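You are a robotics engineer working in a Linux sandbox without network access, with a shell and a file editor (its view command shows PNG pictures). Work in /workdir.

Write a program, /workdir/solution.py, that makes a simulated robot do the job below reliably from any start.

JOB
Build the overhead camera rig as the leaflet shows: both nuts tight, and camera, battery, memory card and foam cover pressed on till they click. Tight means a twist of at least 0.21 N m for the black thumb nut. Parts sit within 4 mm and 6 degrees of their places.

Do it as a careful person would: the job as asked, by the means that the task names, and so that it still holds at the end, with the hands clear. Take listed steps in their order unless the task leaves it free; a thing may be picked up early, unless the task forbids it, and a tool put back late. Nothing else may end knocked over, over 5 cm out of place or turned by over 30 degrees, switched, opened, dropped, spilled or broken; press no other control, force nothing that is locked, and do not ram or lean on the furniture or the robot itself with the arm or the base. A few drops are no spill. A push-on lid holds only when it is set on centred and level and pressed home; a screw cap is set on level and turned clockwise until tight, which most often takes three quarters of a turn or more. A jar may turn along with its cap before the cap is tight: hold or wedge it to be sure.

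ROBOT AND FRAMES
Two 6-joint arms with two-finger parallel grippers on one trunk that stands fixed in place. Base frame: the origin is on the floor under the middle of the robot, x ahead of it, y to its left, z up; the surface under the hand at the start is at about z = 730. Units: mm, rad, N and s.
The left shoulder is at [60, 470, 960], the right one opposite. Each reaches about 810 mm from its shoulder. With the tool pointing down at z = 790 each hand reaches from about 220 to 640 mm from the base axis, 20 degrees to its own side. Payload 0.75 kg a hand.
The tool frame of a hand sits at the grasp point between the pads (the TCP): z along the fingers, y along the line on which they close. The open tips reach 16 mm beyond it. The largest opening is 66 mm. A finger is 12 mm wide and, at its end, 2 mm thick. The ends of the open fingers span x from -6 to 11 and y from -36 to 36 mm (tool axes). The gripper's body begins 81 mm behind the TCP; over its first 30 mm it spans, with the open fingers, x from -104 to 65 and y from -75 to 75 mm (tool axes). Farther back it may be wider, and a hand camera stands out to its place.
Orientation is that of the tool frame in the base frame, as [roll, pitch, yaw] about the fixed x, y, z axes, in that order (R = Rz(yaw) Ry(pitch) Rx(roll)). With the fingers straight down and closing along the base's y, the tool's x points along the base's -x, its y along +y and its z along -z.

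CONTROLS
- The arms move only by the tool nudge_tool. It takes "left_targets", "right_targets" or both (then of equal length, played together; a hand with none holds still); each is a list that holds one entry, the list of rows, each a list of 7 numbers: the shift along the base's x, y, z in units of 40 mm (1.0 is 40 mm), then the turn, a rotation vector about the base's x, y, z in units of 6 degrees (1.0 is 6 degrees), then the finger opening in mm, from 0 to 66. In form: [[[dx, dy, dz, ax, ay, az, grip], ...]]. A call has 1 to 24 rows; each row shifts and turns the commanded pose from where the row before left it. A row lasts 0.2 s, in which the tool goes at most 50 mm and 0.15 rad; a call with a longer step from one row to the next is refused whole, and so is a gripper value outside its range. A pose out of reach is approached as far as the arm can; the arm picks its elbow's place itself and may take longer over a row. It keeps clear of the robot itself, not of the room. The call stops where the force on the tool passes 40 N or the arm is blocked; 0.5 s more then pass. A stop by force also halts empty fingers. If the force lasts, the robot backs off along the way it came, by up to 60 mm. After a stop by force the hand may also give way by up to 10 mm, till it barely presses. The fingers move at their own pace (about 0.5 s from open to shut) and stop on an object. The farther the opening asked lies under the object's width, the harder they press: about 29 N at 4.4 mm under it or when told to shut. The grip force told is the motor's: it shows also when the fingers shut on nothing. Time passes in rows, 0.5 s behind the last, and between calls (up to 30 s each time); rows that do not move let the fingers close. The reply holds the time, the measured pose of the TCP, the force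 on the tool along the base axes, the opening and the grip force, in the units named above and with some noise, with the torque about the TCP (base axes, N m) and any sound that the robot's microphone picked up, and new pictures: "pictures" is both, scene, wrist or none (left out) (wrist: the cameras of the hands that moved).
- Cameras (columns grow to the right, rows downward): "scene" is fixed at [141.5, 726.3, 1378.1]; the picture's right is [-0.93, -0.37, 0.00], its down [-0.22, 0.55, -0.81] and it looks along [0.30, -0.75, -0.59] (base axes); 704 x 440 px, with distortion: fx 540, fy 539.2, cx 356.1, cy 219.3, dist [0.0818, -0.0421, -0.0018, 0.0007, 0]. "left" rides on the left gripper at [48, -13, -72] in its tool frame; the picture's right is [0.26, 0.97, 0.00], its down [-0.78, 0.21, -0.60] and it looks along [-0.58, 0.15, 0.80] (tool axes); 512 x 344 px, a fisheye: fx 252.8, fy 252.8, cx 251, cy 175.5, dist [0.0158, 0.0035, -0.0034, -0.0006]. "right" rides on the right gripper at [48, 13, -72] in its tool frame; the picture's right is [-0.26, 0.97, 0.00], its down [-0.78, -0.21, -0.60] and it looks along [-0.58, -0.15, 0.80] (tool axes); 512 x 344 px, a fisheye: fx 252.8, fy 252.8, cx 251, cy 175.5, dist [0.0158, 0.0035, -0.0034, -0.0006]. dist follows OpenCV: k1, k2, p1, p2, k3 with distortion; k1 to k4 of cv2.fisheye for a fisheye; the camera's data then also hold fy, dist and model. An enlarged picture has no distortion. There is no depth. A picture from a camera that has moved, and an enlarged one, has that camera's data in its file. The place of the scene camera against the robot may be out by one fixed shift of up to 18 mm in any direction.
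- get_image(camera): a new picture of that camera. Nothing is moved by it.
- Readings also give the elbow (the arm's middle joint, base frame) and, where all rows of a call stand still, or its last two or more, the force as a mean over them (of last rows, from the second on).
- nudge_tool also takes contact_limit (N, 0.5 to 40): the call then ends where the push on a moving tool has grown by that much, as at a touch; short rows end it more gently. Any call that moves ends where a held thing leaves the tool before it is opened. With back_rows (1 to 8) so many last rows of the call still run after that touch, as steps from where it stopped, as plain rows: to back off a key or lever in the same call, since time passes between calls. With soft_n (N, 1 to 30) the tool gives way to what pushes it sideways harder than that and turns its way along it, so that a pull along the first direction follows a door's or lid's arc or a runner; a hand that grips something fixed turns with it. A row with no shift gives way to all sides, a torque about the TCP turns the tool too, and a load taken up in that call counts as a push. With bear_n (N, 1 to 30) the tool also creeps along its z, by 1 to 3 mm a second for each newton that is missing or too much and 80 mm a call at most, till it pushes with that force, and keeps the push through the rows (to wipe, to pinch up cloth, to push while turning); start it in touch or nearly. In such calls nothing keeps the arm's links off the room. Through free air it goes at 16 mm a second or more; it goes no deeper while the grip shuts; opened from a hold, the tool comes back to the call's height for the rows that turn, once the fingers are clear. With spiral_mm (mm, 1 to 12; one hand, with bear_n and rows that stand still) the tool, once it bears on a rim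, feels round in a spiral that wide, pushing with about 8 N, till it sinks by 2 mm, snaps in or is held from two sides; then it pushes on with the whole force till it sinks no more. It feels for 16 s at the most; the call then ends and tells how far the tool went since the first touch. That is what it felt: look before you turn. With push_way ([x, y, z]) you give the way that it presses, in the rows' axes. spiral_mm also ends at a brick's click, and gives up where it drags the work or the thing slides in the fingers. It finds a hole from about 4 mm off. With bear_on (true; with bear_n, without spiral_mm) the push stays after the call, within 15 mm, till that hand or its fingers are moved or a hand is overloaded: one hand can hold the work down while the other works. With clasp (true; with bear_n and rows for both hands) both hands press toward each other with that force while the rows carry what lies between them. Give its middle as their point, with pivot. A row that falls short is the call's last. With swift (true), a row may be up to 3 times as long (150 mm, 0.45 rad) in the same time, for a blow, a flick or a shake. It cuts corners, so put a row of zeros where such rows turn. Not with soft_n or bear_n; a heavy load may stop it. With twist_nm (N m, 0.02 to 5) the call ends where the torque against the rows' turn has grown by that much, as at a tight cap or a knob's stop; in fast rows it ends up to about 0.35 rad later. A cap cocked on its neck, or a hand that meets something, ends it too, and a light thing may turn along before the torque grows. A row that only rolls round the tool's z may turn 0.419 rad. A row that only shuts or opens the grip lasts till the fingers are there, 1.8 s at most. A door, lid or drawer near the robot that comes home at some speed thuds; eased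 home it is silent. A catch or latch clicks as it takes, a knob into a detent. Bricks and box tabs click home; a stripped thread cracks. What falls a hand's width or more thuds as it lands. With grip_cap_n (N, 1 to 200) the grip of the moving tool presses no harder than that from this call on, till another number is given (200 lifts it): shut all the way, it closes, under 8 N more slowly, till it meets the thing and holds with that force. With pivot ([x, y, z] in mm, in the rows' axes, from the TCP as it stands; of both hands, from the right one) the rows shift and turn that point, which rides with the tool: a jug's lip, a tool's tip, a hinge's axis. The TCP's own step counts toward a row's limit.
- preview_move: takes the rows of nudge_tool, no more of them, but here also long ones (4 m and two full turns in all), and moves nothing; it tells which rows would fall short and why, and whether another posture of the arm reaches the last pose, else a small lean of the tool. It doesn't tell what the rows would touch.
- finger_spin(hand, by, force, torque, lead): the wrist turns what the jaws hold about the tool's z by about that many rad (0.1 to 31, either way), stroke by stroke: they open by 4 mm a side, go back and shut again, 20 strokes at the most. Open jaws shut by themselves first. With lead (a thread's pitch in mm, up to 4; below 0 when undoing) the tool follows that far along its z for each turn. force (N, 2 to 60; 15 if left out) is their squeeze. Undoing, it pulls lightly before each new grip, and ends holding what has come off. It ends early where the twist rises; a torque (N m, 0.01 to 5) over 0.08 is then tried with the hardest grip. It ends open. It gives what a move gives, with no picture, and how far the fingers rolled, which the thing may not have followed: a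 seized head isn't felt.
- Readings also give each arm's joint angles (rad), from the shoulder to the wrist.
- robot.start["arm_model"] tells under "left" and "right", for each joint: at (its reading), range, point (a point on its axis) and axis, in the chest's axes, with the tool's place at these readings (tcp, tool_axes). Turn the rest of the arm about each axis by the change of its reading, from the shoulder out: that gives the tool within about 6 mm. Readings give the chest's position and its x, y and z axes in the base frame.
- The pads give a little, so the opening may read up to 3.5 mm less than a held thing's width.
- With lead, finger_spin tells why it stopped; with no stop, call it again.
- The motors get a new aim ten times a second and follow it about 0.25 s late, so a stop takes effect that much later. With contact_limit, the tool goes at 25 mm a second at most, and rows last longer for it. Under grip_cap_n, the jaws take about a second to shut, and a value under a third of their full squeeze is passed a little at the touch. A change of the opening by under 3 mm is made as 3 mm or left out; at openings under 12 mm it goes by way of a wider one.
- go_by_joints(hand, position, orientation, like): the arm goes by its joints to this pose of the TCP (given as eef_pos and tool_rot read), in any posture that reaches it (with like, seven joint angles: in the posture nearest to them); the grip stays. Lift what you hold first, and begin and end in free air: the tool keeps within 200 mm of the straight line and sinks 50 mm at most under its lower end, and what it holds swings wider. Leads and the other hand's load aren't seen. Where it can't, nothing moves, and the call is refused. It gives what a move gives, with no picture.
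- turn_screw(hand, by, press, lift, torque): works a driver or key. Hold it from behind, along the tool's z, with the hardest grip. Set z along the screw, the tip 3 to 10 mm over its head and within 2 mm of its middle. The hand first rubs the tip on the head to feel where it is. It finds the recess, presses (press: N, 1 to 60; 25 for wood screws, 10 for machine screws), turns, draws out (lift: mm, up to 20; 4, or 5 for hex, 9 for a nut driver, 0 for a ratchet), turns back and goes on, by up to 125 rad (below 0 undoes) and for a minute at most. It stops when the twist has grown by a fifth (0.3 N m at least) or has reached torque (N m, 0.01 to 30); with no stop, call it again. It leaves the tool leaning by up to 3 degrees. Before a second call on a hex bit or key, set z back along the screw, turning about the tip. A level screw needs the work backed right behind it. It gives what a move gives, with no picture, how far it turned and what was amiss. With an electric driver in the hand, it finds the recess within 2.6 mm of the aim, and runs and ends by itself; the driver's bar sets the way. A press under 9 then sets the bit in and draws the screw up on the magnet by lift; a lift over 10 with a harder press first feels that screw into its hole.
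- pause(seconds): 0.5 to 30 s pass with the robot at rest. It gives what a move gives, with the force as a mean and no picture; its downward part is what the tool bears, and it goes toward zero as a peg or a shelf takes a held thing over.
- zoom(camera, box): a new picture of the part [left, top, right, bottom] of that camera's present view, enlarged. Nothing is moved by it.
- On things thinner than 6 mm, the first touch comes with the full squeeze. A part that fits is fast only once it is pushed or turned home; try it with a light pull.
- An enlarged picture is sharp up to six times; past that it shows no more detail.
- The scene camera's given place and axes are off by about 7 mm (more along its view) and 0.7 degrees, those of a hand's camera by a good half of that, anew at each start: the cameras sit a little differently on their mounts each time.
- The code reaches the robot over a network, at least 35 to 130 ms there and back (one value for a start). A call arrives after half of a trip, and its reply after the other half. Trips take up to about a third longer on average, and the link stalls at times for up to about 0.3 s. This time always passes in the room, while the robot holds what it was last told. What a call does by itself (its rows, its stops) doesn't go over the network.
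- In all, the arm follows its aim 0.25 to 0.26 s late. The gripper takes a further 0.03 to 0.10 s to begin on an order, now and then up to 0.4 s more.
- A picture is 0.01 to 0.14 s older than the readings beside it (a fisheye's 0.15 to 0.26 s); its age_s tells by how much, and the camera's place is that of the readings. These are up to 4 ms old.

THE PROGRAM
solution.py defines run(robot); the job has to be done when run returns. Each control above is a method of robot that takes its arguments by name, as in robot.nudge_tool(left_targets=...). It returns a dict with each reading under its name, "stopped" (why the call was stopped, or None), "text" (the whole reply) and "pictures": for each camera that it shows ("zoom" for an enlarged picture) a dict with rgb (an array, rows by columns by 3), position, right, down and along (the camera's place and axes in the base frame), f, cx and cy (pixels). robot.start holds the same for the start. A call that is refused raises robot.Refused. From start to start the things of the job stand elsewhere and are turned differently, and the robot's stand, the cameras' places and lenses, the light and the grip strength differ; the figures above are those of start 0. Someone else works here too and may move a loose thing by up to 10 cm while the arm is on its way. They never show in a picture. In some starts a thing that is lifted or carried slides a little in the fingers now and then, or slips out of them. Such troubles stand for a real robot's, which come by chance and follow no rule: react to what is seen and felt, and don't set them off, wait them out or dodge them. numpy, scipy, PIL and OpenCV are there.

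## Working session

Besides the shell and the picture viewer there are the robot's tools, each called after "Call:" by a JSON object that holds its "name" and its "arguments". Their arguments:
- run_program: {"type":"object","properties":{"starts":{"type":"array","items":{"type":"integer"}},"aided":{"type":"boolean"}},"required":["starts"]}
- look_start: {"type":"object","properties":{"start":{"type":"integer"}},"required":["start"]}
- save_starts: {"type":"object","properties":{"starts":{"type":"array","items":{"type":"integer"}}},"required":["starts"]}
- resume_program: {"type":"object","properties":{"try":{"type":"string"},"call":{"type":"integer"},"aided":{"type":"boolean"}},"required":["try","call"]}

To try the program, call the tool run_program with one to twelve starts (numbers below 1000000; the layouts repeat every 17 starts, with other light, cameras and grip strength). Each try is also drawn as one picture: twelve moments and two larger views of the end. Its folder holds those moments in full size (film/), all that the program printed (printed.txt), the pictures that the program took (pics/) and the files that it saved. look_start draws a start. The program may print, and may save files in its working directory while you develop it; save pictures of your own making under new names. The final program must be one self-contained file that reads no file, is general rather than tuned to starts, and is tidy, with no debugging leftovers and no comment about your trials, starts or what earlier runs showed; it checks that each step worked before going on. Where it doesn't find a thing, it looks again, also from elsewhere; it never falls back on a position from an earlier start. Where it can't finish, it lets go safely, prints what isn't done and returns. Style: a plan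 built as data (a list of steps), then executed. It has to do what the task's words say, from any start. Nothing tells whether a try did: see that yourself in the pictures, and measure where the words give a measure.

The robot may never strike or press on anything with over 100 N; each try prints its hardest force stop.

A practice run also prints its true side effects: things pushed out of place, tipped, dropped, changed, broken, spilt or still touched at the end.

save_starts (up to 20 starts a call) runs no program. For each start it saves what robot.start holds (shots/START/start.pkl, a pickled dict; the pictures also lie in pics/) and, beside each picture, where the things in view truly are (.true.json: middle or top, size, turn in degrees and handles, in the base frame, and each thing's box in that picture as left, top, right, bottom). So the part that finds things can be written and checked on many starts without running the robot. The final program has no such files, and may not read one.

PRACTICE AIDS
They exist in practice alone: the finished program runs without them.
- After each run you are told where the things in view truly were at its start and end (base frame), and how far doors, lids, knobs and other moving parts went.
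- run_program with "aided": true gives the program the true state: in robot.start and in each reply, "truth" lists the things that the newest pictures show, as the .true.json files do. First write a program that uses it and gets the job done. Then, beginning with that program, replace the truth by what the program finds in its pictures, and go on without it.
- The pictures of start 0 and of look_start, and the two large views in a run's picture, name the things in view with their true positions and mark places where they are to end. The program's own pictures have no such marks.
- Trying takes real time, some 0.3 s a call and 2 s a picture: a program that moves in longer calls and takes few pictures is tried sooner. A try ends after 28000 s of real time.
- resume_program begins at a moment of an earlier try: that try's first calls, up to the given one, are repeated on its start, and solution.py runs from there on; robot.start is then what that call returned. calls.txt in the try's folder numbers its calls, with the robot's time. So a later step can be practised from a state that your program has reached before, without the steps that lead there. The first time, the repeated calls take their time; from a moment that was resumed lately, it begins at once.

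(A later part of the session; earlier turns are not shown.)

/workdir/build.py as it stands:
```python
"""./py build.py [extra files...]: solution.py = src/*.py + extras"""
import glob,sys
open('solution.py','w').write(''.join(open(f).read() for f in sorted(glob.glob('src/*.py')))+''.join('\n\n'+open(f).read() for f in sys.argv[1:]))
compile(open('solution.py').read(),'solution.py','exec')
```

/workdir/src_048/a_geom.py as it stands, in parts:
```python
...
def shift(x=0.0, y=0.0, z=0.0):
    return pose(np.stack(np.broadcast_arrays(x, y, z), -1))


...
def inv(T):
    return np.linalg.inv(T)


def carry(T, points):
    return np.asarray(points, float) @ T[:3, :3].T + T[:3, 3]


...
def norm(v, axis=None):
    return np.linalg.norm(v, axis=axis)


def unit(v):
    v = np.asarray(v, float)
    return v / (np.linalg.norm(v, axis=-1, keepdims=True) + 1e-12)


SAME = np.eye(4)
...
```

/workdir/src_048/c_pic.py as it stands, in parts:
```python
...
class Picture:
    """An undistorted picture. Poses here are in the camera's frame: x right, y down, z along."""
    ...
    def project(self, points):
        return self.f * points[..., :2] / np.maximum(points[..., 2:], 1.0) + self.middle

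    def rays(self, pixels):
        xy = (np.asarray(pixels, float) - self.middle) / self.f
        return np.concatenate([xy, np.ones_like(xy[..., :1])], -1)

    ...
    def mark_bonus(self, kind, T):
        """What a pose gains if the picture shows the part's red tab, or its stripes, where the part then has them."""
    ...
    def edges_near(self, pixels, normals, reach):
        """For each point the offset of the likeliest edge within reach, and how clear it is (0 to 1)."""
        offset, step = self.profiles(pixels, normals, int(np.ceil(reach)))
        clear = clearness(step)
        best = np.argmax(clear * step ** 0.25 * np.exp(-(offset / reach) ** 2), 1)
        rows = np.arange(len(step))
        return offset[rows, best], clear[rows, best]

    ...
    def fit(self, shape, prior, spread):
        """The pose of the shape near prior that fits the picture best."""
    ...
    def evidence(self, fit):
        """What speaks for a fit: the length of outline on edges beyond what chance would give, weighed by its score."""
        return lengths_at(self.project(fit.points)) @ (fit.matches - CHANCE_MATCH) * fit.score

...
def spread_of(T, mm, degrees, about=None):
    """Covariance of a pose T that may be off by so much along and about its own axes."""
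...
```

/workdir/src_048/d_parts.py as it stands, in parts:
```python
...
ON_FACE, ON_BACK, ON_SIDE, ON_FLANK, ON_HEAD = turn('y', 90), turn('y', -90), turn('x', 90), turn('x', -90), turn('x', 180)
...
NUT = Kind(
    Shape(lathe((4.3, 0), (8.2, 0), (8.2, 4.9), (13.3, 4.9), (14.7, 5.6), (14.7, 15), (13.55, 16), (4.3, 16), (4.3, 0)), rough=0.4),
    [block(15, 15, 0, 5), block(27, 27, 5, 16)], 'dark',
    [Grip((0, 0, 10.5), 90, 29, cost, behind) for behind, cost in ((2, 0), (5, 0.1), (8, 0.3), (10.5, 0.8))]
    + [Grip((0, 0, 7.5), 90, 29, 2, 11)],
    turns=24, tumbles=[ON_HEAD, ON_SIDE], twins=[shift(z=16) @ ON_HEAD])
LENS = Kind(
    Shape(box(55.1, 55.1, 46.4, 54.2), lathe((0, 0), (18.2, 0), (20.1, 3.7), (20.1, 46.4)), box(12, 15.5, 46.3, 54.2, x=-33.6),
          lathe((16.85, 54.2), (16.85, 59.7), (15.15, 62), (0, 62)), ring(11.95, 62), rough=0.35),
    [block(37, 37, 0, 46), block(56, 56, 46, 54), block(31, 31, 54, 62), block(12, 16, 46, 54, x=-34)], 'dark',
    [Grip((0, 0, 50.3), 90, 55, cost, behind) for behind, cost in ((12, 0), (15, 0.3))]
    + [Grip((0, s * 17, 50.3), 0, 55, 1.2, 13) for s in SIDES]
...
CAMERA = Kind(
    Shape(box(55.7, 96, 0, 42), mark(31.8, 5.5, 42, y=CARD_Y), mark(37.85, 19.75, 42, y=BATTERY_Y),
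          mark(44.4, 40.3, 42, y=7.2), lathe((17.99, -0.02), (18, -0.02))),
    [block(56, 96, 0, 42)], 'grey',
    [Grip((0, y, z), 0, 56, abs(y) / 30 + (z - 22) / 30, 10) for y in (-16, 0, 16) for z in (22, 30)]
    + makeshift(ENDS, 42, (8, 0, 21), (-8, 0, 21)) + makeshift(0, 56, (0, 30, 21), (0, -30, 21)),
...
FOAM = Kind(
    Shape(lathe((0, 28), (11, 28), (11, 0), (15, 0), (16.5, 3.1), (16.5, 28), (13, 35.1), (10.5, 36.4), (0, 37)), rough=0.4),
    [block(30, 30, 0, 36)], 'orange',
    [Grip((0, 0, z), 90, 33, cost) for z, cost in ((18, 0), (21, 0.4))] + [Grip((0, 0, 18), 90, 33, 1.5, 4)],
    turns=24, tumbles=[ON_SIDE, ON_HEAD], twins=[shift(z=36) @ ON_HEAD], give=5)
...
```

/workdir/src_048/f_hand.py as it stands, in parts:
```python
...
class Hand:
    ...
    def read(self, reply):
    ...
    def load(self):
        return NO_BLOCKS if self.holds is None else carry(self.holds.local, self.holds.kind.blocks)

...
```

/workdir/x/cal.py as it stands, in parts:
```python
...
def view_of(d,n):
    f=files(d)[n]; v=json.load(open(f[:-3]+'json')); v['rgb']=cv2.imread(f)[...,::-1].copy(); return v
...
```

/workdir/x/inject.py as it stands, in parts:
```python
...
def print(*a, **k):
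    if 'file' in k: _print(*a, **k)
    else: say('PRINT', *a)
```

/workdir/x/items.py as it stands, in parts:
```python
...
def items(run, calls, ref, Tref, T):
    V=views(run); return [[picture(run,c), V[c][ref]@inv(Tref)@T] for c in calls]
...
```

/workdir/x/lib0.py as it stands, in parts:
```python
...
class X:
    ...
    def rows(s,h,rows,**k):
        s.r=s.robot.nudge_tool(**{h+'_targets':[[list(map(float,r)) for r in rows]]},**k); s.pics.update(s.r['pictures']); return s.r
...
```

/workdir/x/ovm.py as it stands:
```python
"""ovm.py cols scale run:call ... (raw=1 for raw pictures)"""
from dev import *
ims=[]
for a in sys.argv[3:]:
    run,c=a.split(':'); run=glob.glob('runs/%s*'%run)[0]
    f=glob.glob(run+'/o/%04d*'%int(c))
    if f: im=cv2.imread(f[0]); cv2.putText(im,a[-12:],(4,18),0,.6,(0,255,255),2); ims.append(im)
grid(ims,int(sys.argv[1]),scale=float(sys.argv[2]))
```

```bash
cd /workdir && cat > x/t_n2.py <<'E'
exec(open('x/cal.py').read())
import re
TW={'same':SAME,'mid':shift(z=16)@ON_HEAD,'disc':shift(z=21)@ON_HEAD}
for d in sorted(glob.glob('runs/04[468]_start*')):
    L=open(d+'/log.txt').read().splitlines()
    calls=[]
    for i,l in enumerate(L):
        if ' pick nut' in l:
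            for m in L[i+1:i+8]:
                if 'look' in m and 'nut' in m: calls.append((int(m.split()[1][1:]),np.array([float(v) for v in re.findall(r'\[(.*?)\]',l)[0].split()]))); break
    if not calls: continue
    R={r[0]:r for r in pickle.load(open(d+'/rows.pkl','rb')) if r[1]=='view'}
    for c,at in calls:
        if c not in R: continue
        pic=Picture(view_of(d,c))
        P=[T for n,T in R[c][3].items() if 'nut' in n]
        T=min(P,key=lambda T:norm(pic.project(carry(T,NUT.shape.centre))-256))
        out=[]
        for n,tw in TW.items():
            pr=T@tw; f=pic.fit(NUT.shape,pr,2*spread_of(pr,2.5,1.5,carry(pr,NUT.shape.centre)))
            out.append('%s %.2f/%4d'%(n,f.score,pic.evidence(f) if len(f.points) else 0))
        print(d[5:],c,'z%.0f'%at[2],'view %2d'%np.degrees(np.arccos(-T[:3,2]@unit(T[:3,3]))),*out,flush=True)
E
./py build.py >/dev/null; time ./py x/t_n2.py
```

```text
044_start100 550 z742 view 21 same 0.69/ 796 mid 0.47/ 322 disc 0.49/ 350
044_start100 566 z742 view 24 same 0.77/ 998 mid 0.51/ 330 disc 0.53/ 406
044_start100 705 z742 view 36 same 0.68/ 627 mid 0.47/ 282 disc 0.47/ 286
044_start102 426 z743 view 21 same 0.71/ 796 mid 0.47/ 281 disc 0.47/ 285
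044_start102 443 z742 view 20 same 0.78/1121 mid 0.54/ 410 disc 0.54/ 451
044_start102 610 z950 view 47 same 0.83/1008 mid 0.53/ 365 disc 0.56/ 422
044_start102 652 z742 view 20 same 0.77/1031 mid 0.47/ 273 disc 0.48/ 287
044_start105 459 z742 view 21 same 0.79/1157 mid 0.59/ 539 disc 0.59/ 551
044_start105 576 z742 view 17 same 0.73/ 942 mid 0.61/ 601 disc 0.63/ 659
044_start108 478 z742 view 22 same 0.73/ 921 mid 0.51/ 397 disc 0.53/ 421
044_start108 496 z742 view 23 same 0.78/1064 mid 0.53/ 380 disc 0.53/ 432
044_start108 615 z742 view 22 same 0.70/ 927 mid 0.50/ 406 disc 0.50/ 414
044_start108 687 z949 view 41 same 0.83/1144 mid 0.57/ 514 disc 0.57/ 522
044_start108 719 z956 view 38 same 0.81/ 981 mid 0.52/ 395 disc 0.53/ 390
044_start108 727 z955 view 41 same 0.82/ 987 mid 0.56/ 434 disc 0.56/ 426
044_start109 504 z742 view 20 same 0.74/ 914 mid 0.59/ 509 disc 0.59/ 534
044_start109 608 z742 view 14 same 0.72/ 944 mid 0.58/ 539 disc 0.59/ 553
044_start110 501 z742 view 19 same 0.70/ 774 mid 0.52/ 370 disc 0.53/ 407
044_start110 517 z742 view 15 same 0.80/1188 mid 0.54/ 423 disc 0.53/ 414
044_start110 634 z730 view  9 same 0.84/1285 mid 0.60/ 511 disc 0.62/ 537
046_start112 535 z742 view 19 same 0.70/ 863 mid 0.53/ 397 disc 0.55/ 460
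046_start112 553 z742 view  6 same 0.79/1095 mid 0.56/ 391 disc 0.56/ 404
046_start112 795 z730 view  7 same 0.81/1357 mid 0.56/ 461 disc 0.56/ 507
046_start113 469 z742 view 23 same 0.78/1110 mid 0.50/ 335 disc 0.53/ 425
046_start113 573 z742 view  8 same 0.71/ 828 mid 0.56/ 407 disc 0.58/ 442
046_start114 476 z742 view 18 same 0.78/1127 mid 0.55/ 461 disc 0.61/ 622
046_start114 493 z742 view  5 same 0.79/1088 mid 0.80/ 890 disc 0.80/ 986
046_start114 496 z730 view 19 same 0.75/1010 mid 0.58/ 554 disc 0.59/ 557
046_start114 513 z742 view  9 same 0.82/1171 mid 0.56/ 398 disc 0.54/ 373
046_start116 470 z742 view 24 same 0.78/1023 mid 0.50/ 330 disc 0.51/ 343
046_start116 597 z742 view  9 same 0.79/1251 mid 0.59/ 556 disc 0.57/ 538
046_start117 517 z742 view 21 same 0.71/ 872 mid 0.47/ 317 disc 0.49/ 353
046_start117 533 z742 view 17 same 0.79/1129 mid 0.50/ 327 disc 0.49/ 349
046_start117 652 z742 view 10 same 0.73/ 962 mid 0.48/ 281 disc 0.51/ 326
046_start120 503 z742 view 68 same 0.86/1148 mid 0.62/ 560 disc 0.63/ 580
046_start120 615 z730 view 14 same 0.76/1050 mid 0.58/ 512 disc 0.60/ 582
046_start121 566 z742 view 19 same 0.73/ 874 mid 0.48/ 289 disc 0.49/ 331
046_start121 585 z742 view 23 same 0.79/1088 mid 0.52/ 366 disc 0.54/ 453
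046_start121 697 z742 view  6 same 0.72/ 778 mid 0.49/ 282 disc 0.55/ 345
046_start122 503 z742 view 22 same 0.78/1131 mid 0.51/ 370 disc 0.52/ 419
046_start122 616 z742 view  6 same 0.71/ 868 mid 0.54/ 392 disc 0.58/ 450
046_start123 494 z741 view 19 same 0.71/ 819 mid 0.48/ 318 disc 0.50/ 346
046_start123 510 z741 view  7 same 0.82/1133 mid 0.57/ 405 disc 0.56/ 410
046_start123 656 z742 view 24 same 0.76/1137 mid 0.42/ 226 disc 0.46/ 315
048_start124 476 z742 view 23 same 0.77/1068 mid 0.45/ 266 disc 0.47/ 301
048_start124 491 z742 view 15 same 0.79/1201 mid 0.51/ 362 disc 0.49/ 353
048_start124 583 z742 view  7 same 0.72/ 829 mid 0.53/ 324 disc 0.55/ 379
048_start125 594 z742 view 70 same 0.87/ 959 mid 0.69/ 581 disc 0.70/ 588
048_start125 684 z742 view 15 same 0.71/ 886 mid 0.61/ 588 disc 0.62/ 612
048_start126 502 z742 view 23 same 0.75/ 972 mid 0.44/ 243 disc 0.47/ 302
048_start126 523 z742 view 76 same 0.85/ 930 mid 0.64/ 487 disc 0.65/ 494
048_start126 627 z758 view 155 same 0.81/1323 mid 0.68/ 904 disc 0.68/ 883
048_start128 478 z742 view 14 same 0.78/1030 mid 0.53/ 354 disc 0.54/ 378
048_start128 488 z742 view 14 same 0.79/1052 mid 0.52/ 328 disc 0.53/ 389
048_start128 605 z742 view  7 same 0.76/ 990 mid 0.53/ 345 disc 0.54/ 396
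048_start129 533 z742 view 21 same 0.70/ 789 mid 0.52/ 380 disc 0.53/ 402
048_start129 549 z742 view  2 same 0.83/1121 mid 0.63/ 478 disc 0.62/ 472
048_start129 644 z730 view  7 same 0.79/1275 mid 0.59/ 527 disc 0.53/ 446
048_start130 486 z742 view 17 same 0.78/1146 mid 0.52/ 383 disc 0.53/ 411
048_start130 585 z742 view  7 same 0.70/ 794 mid 0.60/ 469 disc 0.59/ 476
048_start131 507 z742 view 19 same 0.76/1044 mid 0.56/ 506 disc 0.57/ 530
048_start131 524 z742 view  8 same 0.79/1144 mid 0.50/ 315 disc 0.53/ 368
048_start131 623 z730 view  8 same 0.73/ 908 mid 0.57/ 414 disc 0.58/ 453
048_start131 641 z745 view 154 same 0.81/1100 mid 0.70/ 796 disc 0.70/ 795
048_start131 673 z742 view  4 same 0.78/1250 mid 0.59/ 525 disc 0.60/ 562
048_start132 467 z742 view 70 same 0.84/1073 mid 0.59/ 467 disc 0.59/ 477
048_start132 564 z742 view 15 same 0.70/ 994 mid 0.48/ 353 disc 0.48/ 384
048_start134 527 z742 view 18 same 0.65/ 712 mid 0.46/ 308 disc 0.49/ 342
048_start134 546 z742 view 15 same 0.71/ 804 mid 0.85/1176 disc 0.86/1187
048_start134 548 z742 view 12 same 0.64/ 687 mid 0.48/ 312 disc 0.50/ 343
048_start134 565 z742 view 22 same 0.79/1233 mid 0.53/ 450 disc 0.54/ 488
048_start134 669 z760 view 154 same 0.85/1210 mid 0.72/ 832 disc 0.72/ 827
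048_start135 595 z742 view 76 same 0.85/ 969 mid 0.60/ 439 disc 0.60/ 453
048_start135 619 z742 view 13 same 0.72/ 854 mid 0.50/ 300 disc 0.51/ 334
048_start135 638 z742 view  5 same 0.79/1089 mid 0.57/ 427 disc 0.59/ 470
048_start135 734 z728 view  9 same 0.67/ 657 mid 0.79/ 944 disc 0.79/ 944
real	0m15.232s
user	0m14.745s
sys	0m0.184s
```

```bash
cd /workdir && cat > x/t_n3.py <<'E'
exec(open('x/cal.py').read())
import re
K={'camera':CAMERA,'lens':LENS,'foam cover':FOAM}
res={}
for d in sorted(glob.glob('runs/04[468]_start*')):
    L=open(d+'/log.txt').read().splitlines()
    R={r[0]:r for r in pickle.load(open(d+'/rows.pkl','rb')) if r[1]=='view'}
    for i,l in enumerate(L):
      for name,kind in K.items():
        if ' pick '+name in l:
            c=next((int(m.split()[1][1:]) for m in L[i+1:i+8] if 'look' in m and name in m),None)
            if c not in R: continue
            pic=Picture(view_of(d,c))
            T=[T for n,T in R[c][3].items() if name in n][0]
            out=[]
            for mm in (0.8,2.5):
                w=[]
                for tw in (SAME,*kind.twins):
                    pr=T@tw; f=pic.fit(kind.shape,pr,2*spread_of(pr,mm,1.0,carry(pr,kind.shape.centre)))
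                    w.append(f.score+pic.mark_bonus(kind,f.T))
                out.append('%.2f%+.2f'%(w[0],max(w[1:])-w[0]))
            res.setdefault(name,[]).append('%s:%d '%(d[-3:],c)+'/'.join(out))
for k,v in res.items(): print(k,' | '.join(v))
E
time ./py x/t_n3.py; ./py x/ovm.py 4 0.5 046_start114:493 048_start134:546 048_start134:548 046_start118:33;  grep -A12 "#49[0-3] " runs/046_start114/log.txt | grep -v "drive\|glide" | head -12 | cut -c1-150
```

```text
lens 100:941 1.02-0.26/1.04-0.27 | 102:750 1.01-0.27/1.02-0.28 | 105:657 1.00-0.24/1.02-0.25 | 109:688 0.87-0.21/0.89-0.22 | 110:736 1.00-0.27/1.01-0.28 | 112:898 0.98-0.23/1.03-0.25 | 112:917 0.90-0.13/0.89-0.14 | 113:758 0.88-0.21/0.90-0.21 | 116:768 0.65-0.01/0.67-0.03 | 116:787 0.97-0.24/1.03-0.27 | 117:765 1.01-0.26/1.04-0.26 | 120:772 1.04-0.25/1.04-0.25 | 121:874 0.97-0.12/0.98-0.11 | 121:889 1.02-0.28/1.03-0.29 | 122:724 0.99-0.26/1.01-0.26 | 123:906 0.86-0.23/0.89-0.24 | 124:673 1.03-0.29/1.03-0.28 | 125:774 0.99-0.24/1.00-0.23 | 126:734 0.83-0.22/0.88-0.23 | 128:690 0.97-0.28/1.02-0.28 | 129:770 1.00-0.25/1.03-0.23 | 129:788 1.01-0.28/1.03-0.29 | 130:667 0.90-0.22/0.92-0.22 | 131:760 0.99-0.27/1.01-0.28 | 132:655 0.97-0.24/0.98-0.24 | 134:785 1.03-0.27/1.04-0.27 | 135:1234 0.86-0.22/0.87-0.22
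camera 100:977 0.79-0.24/0.79-0.23 | 102:829 0.73-0.10/0.73-0.10 | 105:693 0.89-0.34/0.89-0.35 | 109:720 0.79-0.25/0.80-0.26 | 110:830 0.72-0.11/0.72-0.11 | 110:848 0.76-0.12/0.76-0.13 | 112:953 0.73-0.13/0.73-0.12 | 112:969 0.77-0.10/0.78-0.10 | 113:794 0.67-0.05/0.67-0.05 | 116:840 0.70-0.09/0.69-0.08 | 117:800 0.78-0.22/0.78-0.22 | 120:808 0.80-0.22/0.80-0.21 | 121:922 0.68-0.08/0.70-0.10 | 122:766 0.88-0.37/0.89-0.37 | 123:939 0.68-0.09/0.68-0.09 | 124:718 0.73-0.12/0.74-0.13 | 125:808 0.78-0.22/0.78-0.22 | 126:768 0.77-0.23/0.78-0.23 | 128:749 0.75-0.15/0.76-0.15 | 129:830 0.72-0.13/0.71-0.13 | 129:848 0.77-0.10/0.77-0.10 | 130:701 0.65-0.04/0.65-0.05 | 130:723 0.73-0.10/0.74-0.11 | 131:795 0.73-0.13/0.73-0.13 | 131:812 0.78-0.16/0.78-0.16 | 132:691 0.80-0.26/0.80-0.25 | 134:821 0.77-0.21/0.77-0.21 | 135:1271 0.70-0.08/0.71-0.09 | 135:1290 0.72-0.06/0.76-0.09
foam cover 100:1127 0.85-0.27/0.85-0.22 | 102:980 0.86-0.27/0.86-0.23 | 105:835 0.89-0.24/0.89-0.20 | 109:861 0.84-0.26/0.84-0.17 | 110:1008 0.87-0.30/0.87-0.22 | 112:1119 0.90-0.26/0.90-0.24 | 113:957 0.69+0.23/0.76+0.16 | 113:1317 0.85-0.32/0.85-0.29 | 116:1002 0.88-0.23/0.88-0.20 | 117:951 0.86-0.28/0.86-0.25 | 120:967 0.87-0.28/0.87-0.21 | 121:1077 0.88-0.26/0.88-0.22 | 122:917 0.88-0.27/0.88-0.21 | 123:1092 0.88-0.23/0.88-0.24 | 124:874 0.88-0.30/0.88-0.26 | 124:894 0.85-0.30/0.85-0.29 | 125:958 0.89-0.31/0.89-0.20 | 126:918 0.81-0.24/0.81-0.20 | 128:907 0.88-0.24/0.88-0.23 | 129:1004 0.89-0.29/0.89-0.26 | 130:880 0.87-0.26/0.87-0.26 | 131:977 0.48-0.06/0.49-0.07 | 131:1260 0.85-0.24/0.86-0.23 | 132:890 0.46-0.11/0.54-0.06 | 134:974 0.87-0.31/0.87-0.26 | 135:1436 0.88-0.29/0.87-0.26 | 135:1452 0.85-0.29/0.85-0.27
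 580.1 #490     judge nut wide 0.72/0.74 0.70/0.80 0.65/0.70 [ 528. -236.  750.]
 580.1 #491     judge nut close 0.75/0.72 0.70/0.80 0.47/0.55 [ 529. -236.  750.]
 580.1 #491   scan right missing []
 580.1 #491   pick nut at [ 528.7 -236.3  741.9]: right tilt -23 at [ 6.2  0.  19.3] w29 cost 1.6
 586.9 #493     look r nut 0.80 (4.9,0.3)
 586.9 #493 PRINT trouble: the nut lies otherwise than it seemed to
 586.9 #493   pick nut at [ 366.6 -433.5  730.2]: right tilt 0 at [ 2.4  0.  21. ] w29 cost 1.5
 598.1 #496     look r nut 0.75 (1.1,0.1)
 599.2 #498     look r nut 0.72 (0.2,0.0)
 602.8 #500     shut 28.3 (w 29) force 33.0
 604.1 #502     hold r open 28.3 0.76 0.76 0.76 0.76 0.76 moved [0.  0.2 0. ] [ 0.1 -0.5 -0.6]
 604.1 #502   set_down nut at [ 367.6 -433.7  757. ]: right tilt 0 at [ 0.1  2.2 20.6] w29 cost 0.6
real	0m39.597s
user	0m38.751s
sys	0m0.576s
```

View /workdir/v/m1.png

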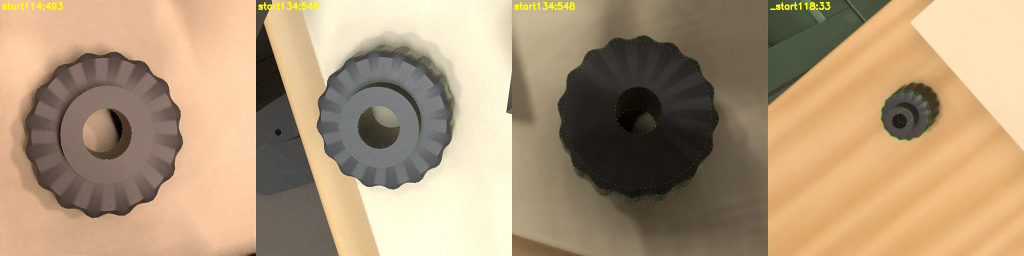

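```bash
cd /workdir && cat > x/t_n4.py <<'E'
exec(open('x/cal.py').read())
import re
def rimv(pic,T):
    a=np.linspace(0,2*np.pi,40,endpoint=False)
    px=pic.project(carry(T,8.2*np.c_[np.cos(a),np.sin(a),0*a])); n=unit(px-px.mean(0))
    off,cl=pic.edges_near(px,n,2)
    return (cl*np.exp(-0.5*(off/1.5)**2)).mean()
out={'pick':[], 'search':[]}
for d in sorted(glob.glob('runs/04[468]_start*')):
    L=open(d+'/log.txt').read().splitlines()
    calls=[]
    for i,l in enumerate(L):
        if ' pick nut' in l:
            for m in L[i+1:i+8]:
                if 'look' in m and 'nut' in m: calls.append(('pick',int(m.split()[1][1:]))); break
        if 'judge nut close' in l and float(l.split()[5].split('/')[0])>0.55: calls.append(('search',int(l.split()[1][1:])))
    R=[r for r in pickle.load(open(d+'/rows.pkl','rb')) if r[1]=='view']
    V={r[0]:r for r in R}
    for what,c in calls:
        if c not in V: continue
        pic=Picture(view_of(d,c))
        if what=='pick':
            T=min([T for n,T in V[c][3].items() if 'nut' in n],key=lambda T:norm(pic.project(carry(T,NUT.shape.centre))-256))
            if T[:3,2]@T[:3,3]>0: T=T@NUT.twins[0]
        else:
            B=[T for n,T in V[c][3].items() if 'board' in n][0]; ray=pic.rays((256,256)); e=inv(B); r=e[:3,:3]@ray
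            p=e[:3,3]+r*(8-e[2,3])/r[2]
            if abs(p[1])>392: p=e[:3,3]+r*(-4-e[2,3])/r[2]
            T=B@shift(*(p-(0,0,8)))
        f=[pic.fit(NUT.shape,pr,2*spread_of(pr,2.5 if what=='pick' else 4,1.5,carry(pr,NUT.shape.centre))) for pr in (T,T@NUT.twins[0])]
        out[what].append((round(rimv(pic,f[1].T),2),round(f[1].score-f[0].score,2),'%s:%d'%(d[-3:],c)))
for k,v in out.items(): print(k,' '.join('%.2f/%+.2f/%s'%e for e in sorted(v)[::-1][:26]),' ... diff:',' '.join('%.2f/%+.2f/%s'%e for e in sorted(v,key=lambda e:-e[1])[:14]),len(v))
E
time ./py x/t_n4.py
```

```text
pick 0.90/+0.14/134:546 0.86/+0.13/134:669 0.84/+0.11/131:641 0.78/+0.12/135:734 0.78/+0.01/114:493 0.74/+0.12/126:627 0.34/-0.17/125:594 0.32/-0.12/105:576 0.30/-0.10/125:684 0.30/-0.16/114:496 0.28/-0.17/120:615 0.28/-0.18/112:535 0.27/-0.22/114:476 0.26/-0.10/130:585 0.25/-0.14/109:608 0.24/-0.15/109:504 0.24/-0.25/132:467 0.24/-0.26/108:687 0.23/-0.26/108:727 0.21/-0.23/120:503 0.21/-0.25/108:496 0.20/-0.20/131:507 0.20/-0.20/105:459 0.19/-0.15/113:573 0.19/-0.20/116:597 0.19/-0.21/126:523  ... diff: 0.90/+0.14/134:546 0.86/+0.13/134:669 0.74/+0.12/126:627 0.78/+0.12/135:734 0.84/+0.11/131:641 0.78/+0.01/114:493 0.30/-0.10/125:684 0.26/-0.10/130:585 0.32/-0.12/105:576 0.25/-0.14/109:608 0.24/-0.15/109:504 0.19/-0.15/113:573 0.30/-0.16/114:496 0.16/-0.16/131:623 76
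search 0.91/+0.09/101:51 0.87/+0.14/131:638 0.86/+0.09/134:544 0.80/+0.12/114:491 0.79/+0.13/126:519 0.69/+0.14/118:33 0.67/+0.13/135:32 0.54/+0.01/104:23 0.52/+0.01/124:28 0.51/+0.11/125:25 0.43/+0.07/120:33 0.41/+0.04/121:23 0.36/-0.16/119:28 0.36/-0.19/110:27 0.35/+0.04/123:27 0.35/-0.21/105:22 0.33/-0.20/127:28 0.31/+0.05/134:28 0.31/-0.00/132:21 0.31/-0.07/133:26 0.30/-0.10/130:25 0.30/-0.10/113:29 0.28/+0.06/117:28 0.28/-0.19/109:26 0.27/+0.02/118:25 0.26/-0.04/103:36  ... diff: 0.69/+0.14/118:33 0.87/+0.14/131:638 0.79/+0.13/126:519 0.67/+0.13/135:32 0.80/+0.12/114:491 0.51/+0.11/125:25 0.91/+0.09/101:51 0.86/+0.09/134:544 0.43/+0.07/120:33 0.28/+0.06/117:28 0.19/+0.06/135:24 0.20/+0.05/107:28 0.31/+0.05/134:28 0.41/+0.04/121:23 77
real	0m28.835s
user	0m27.876s
sys	0m0.300s
```

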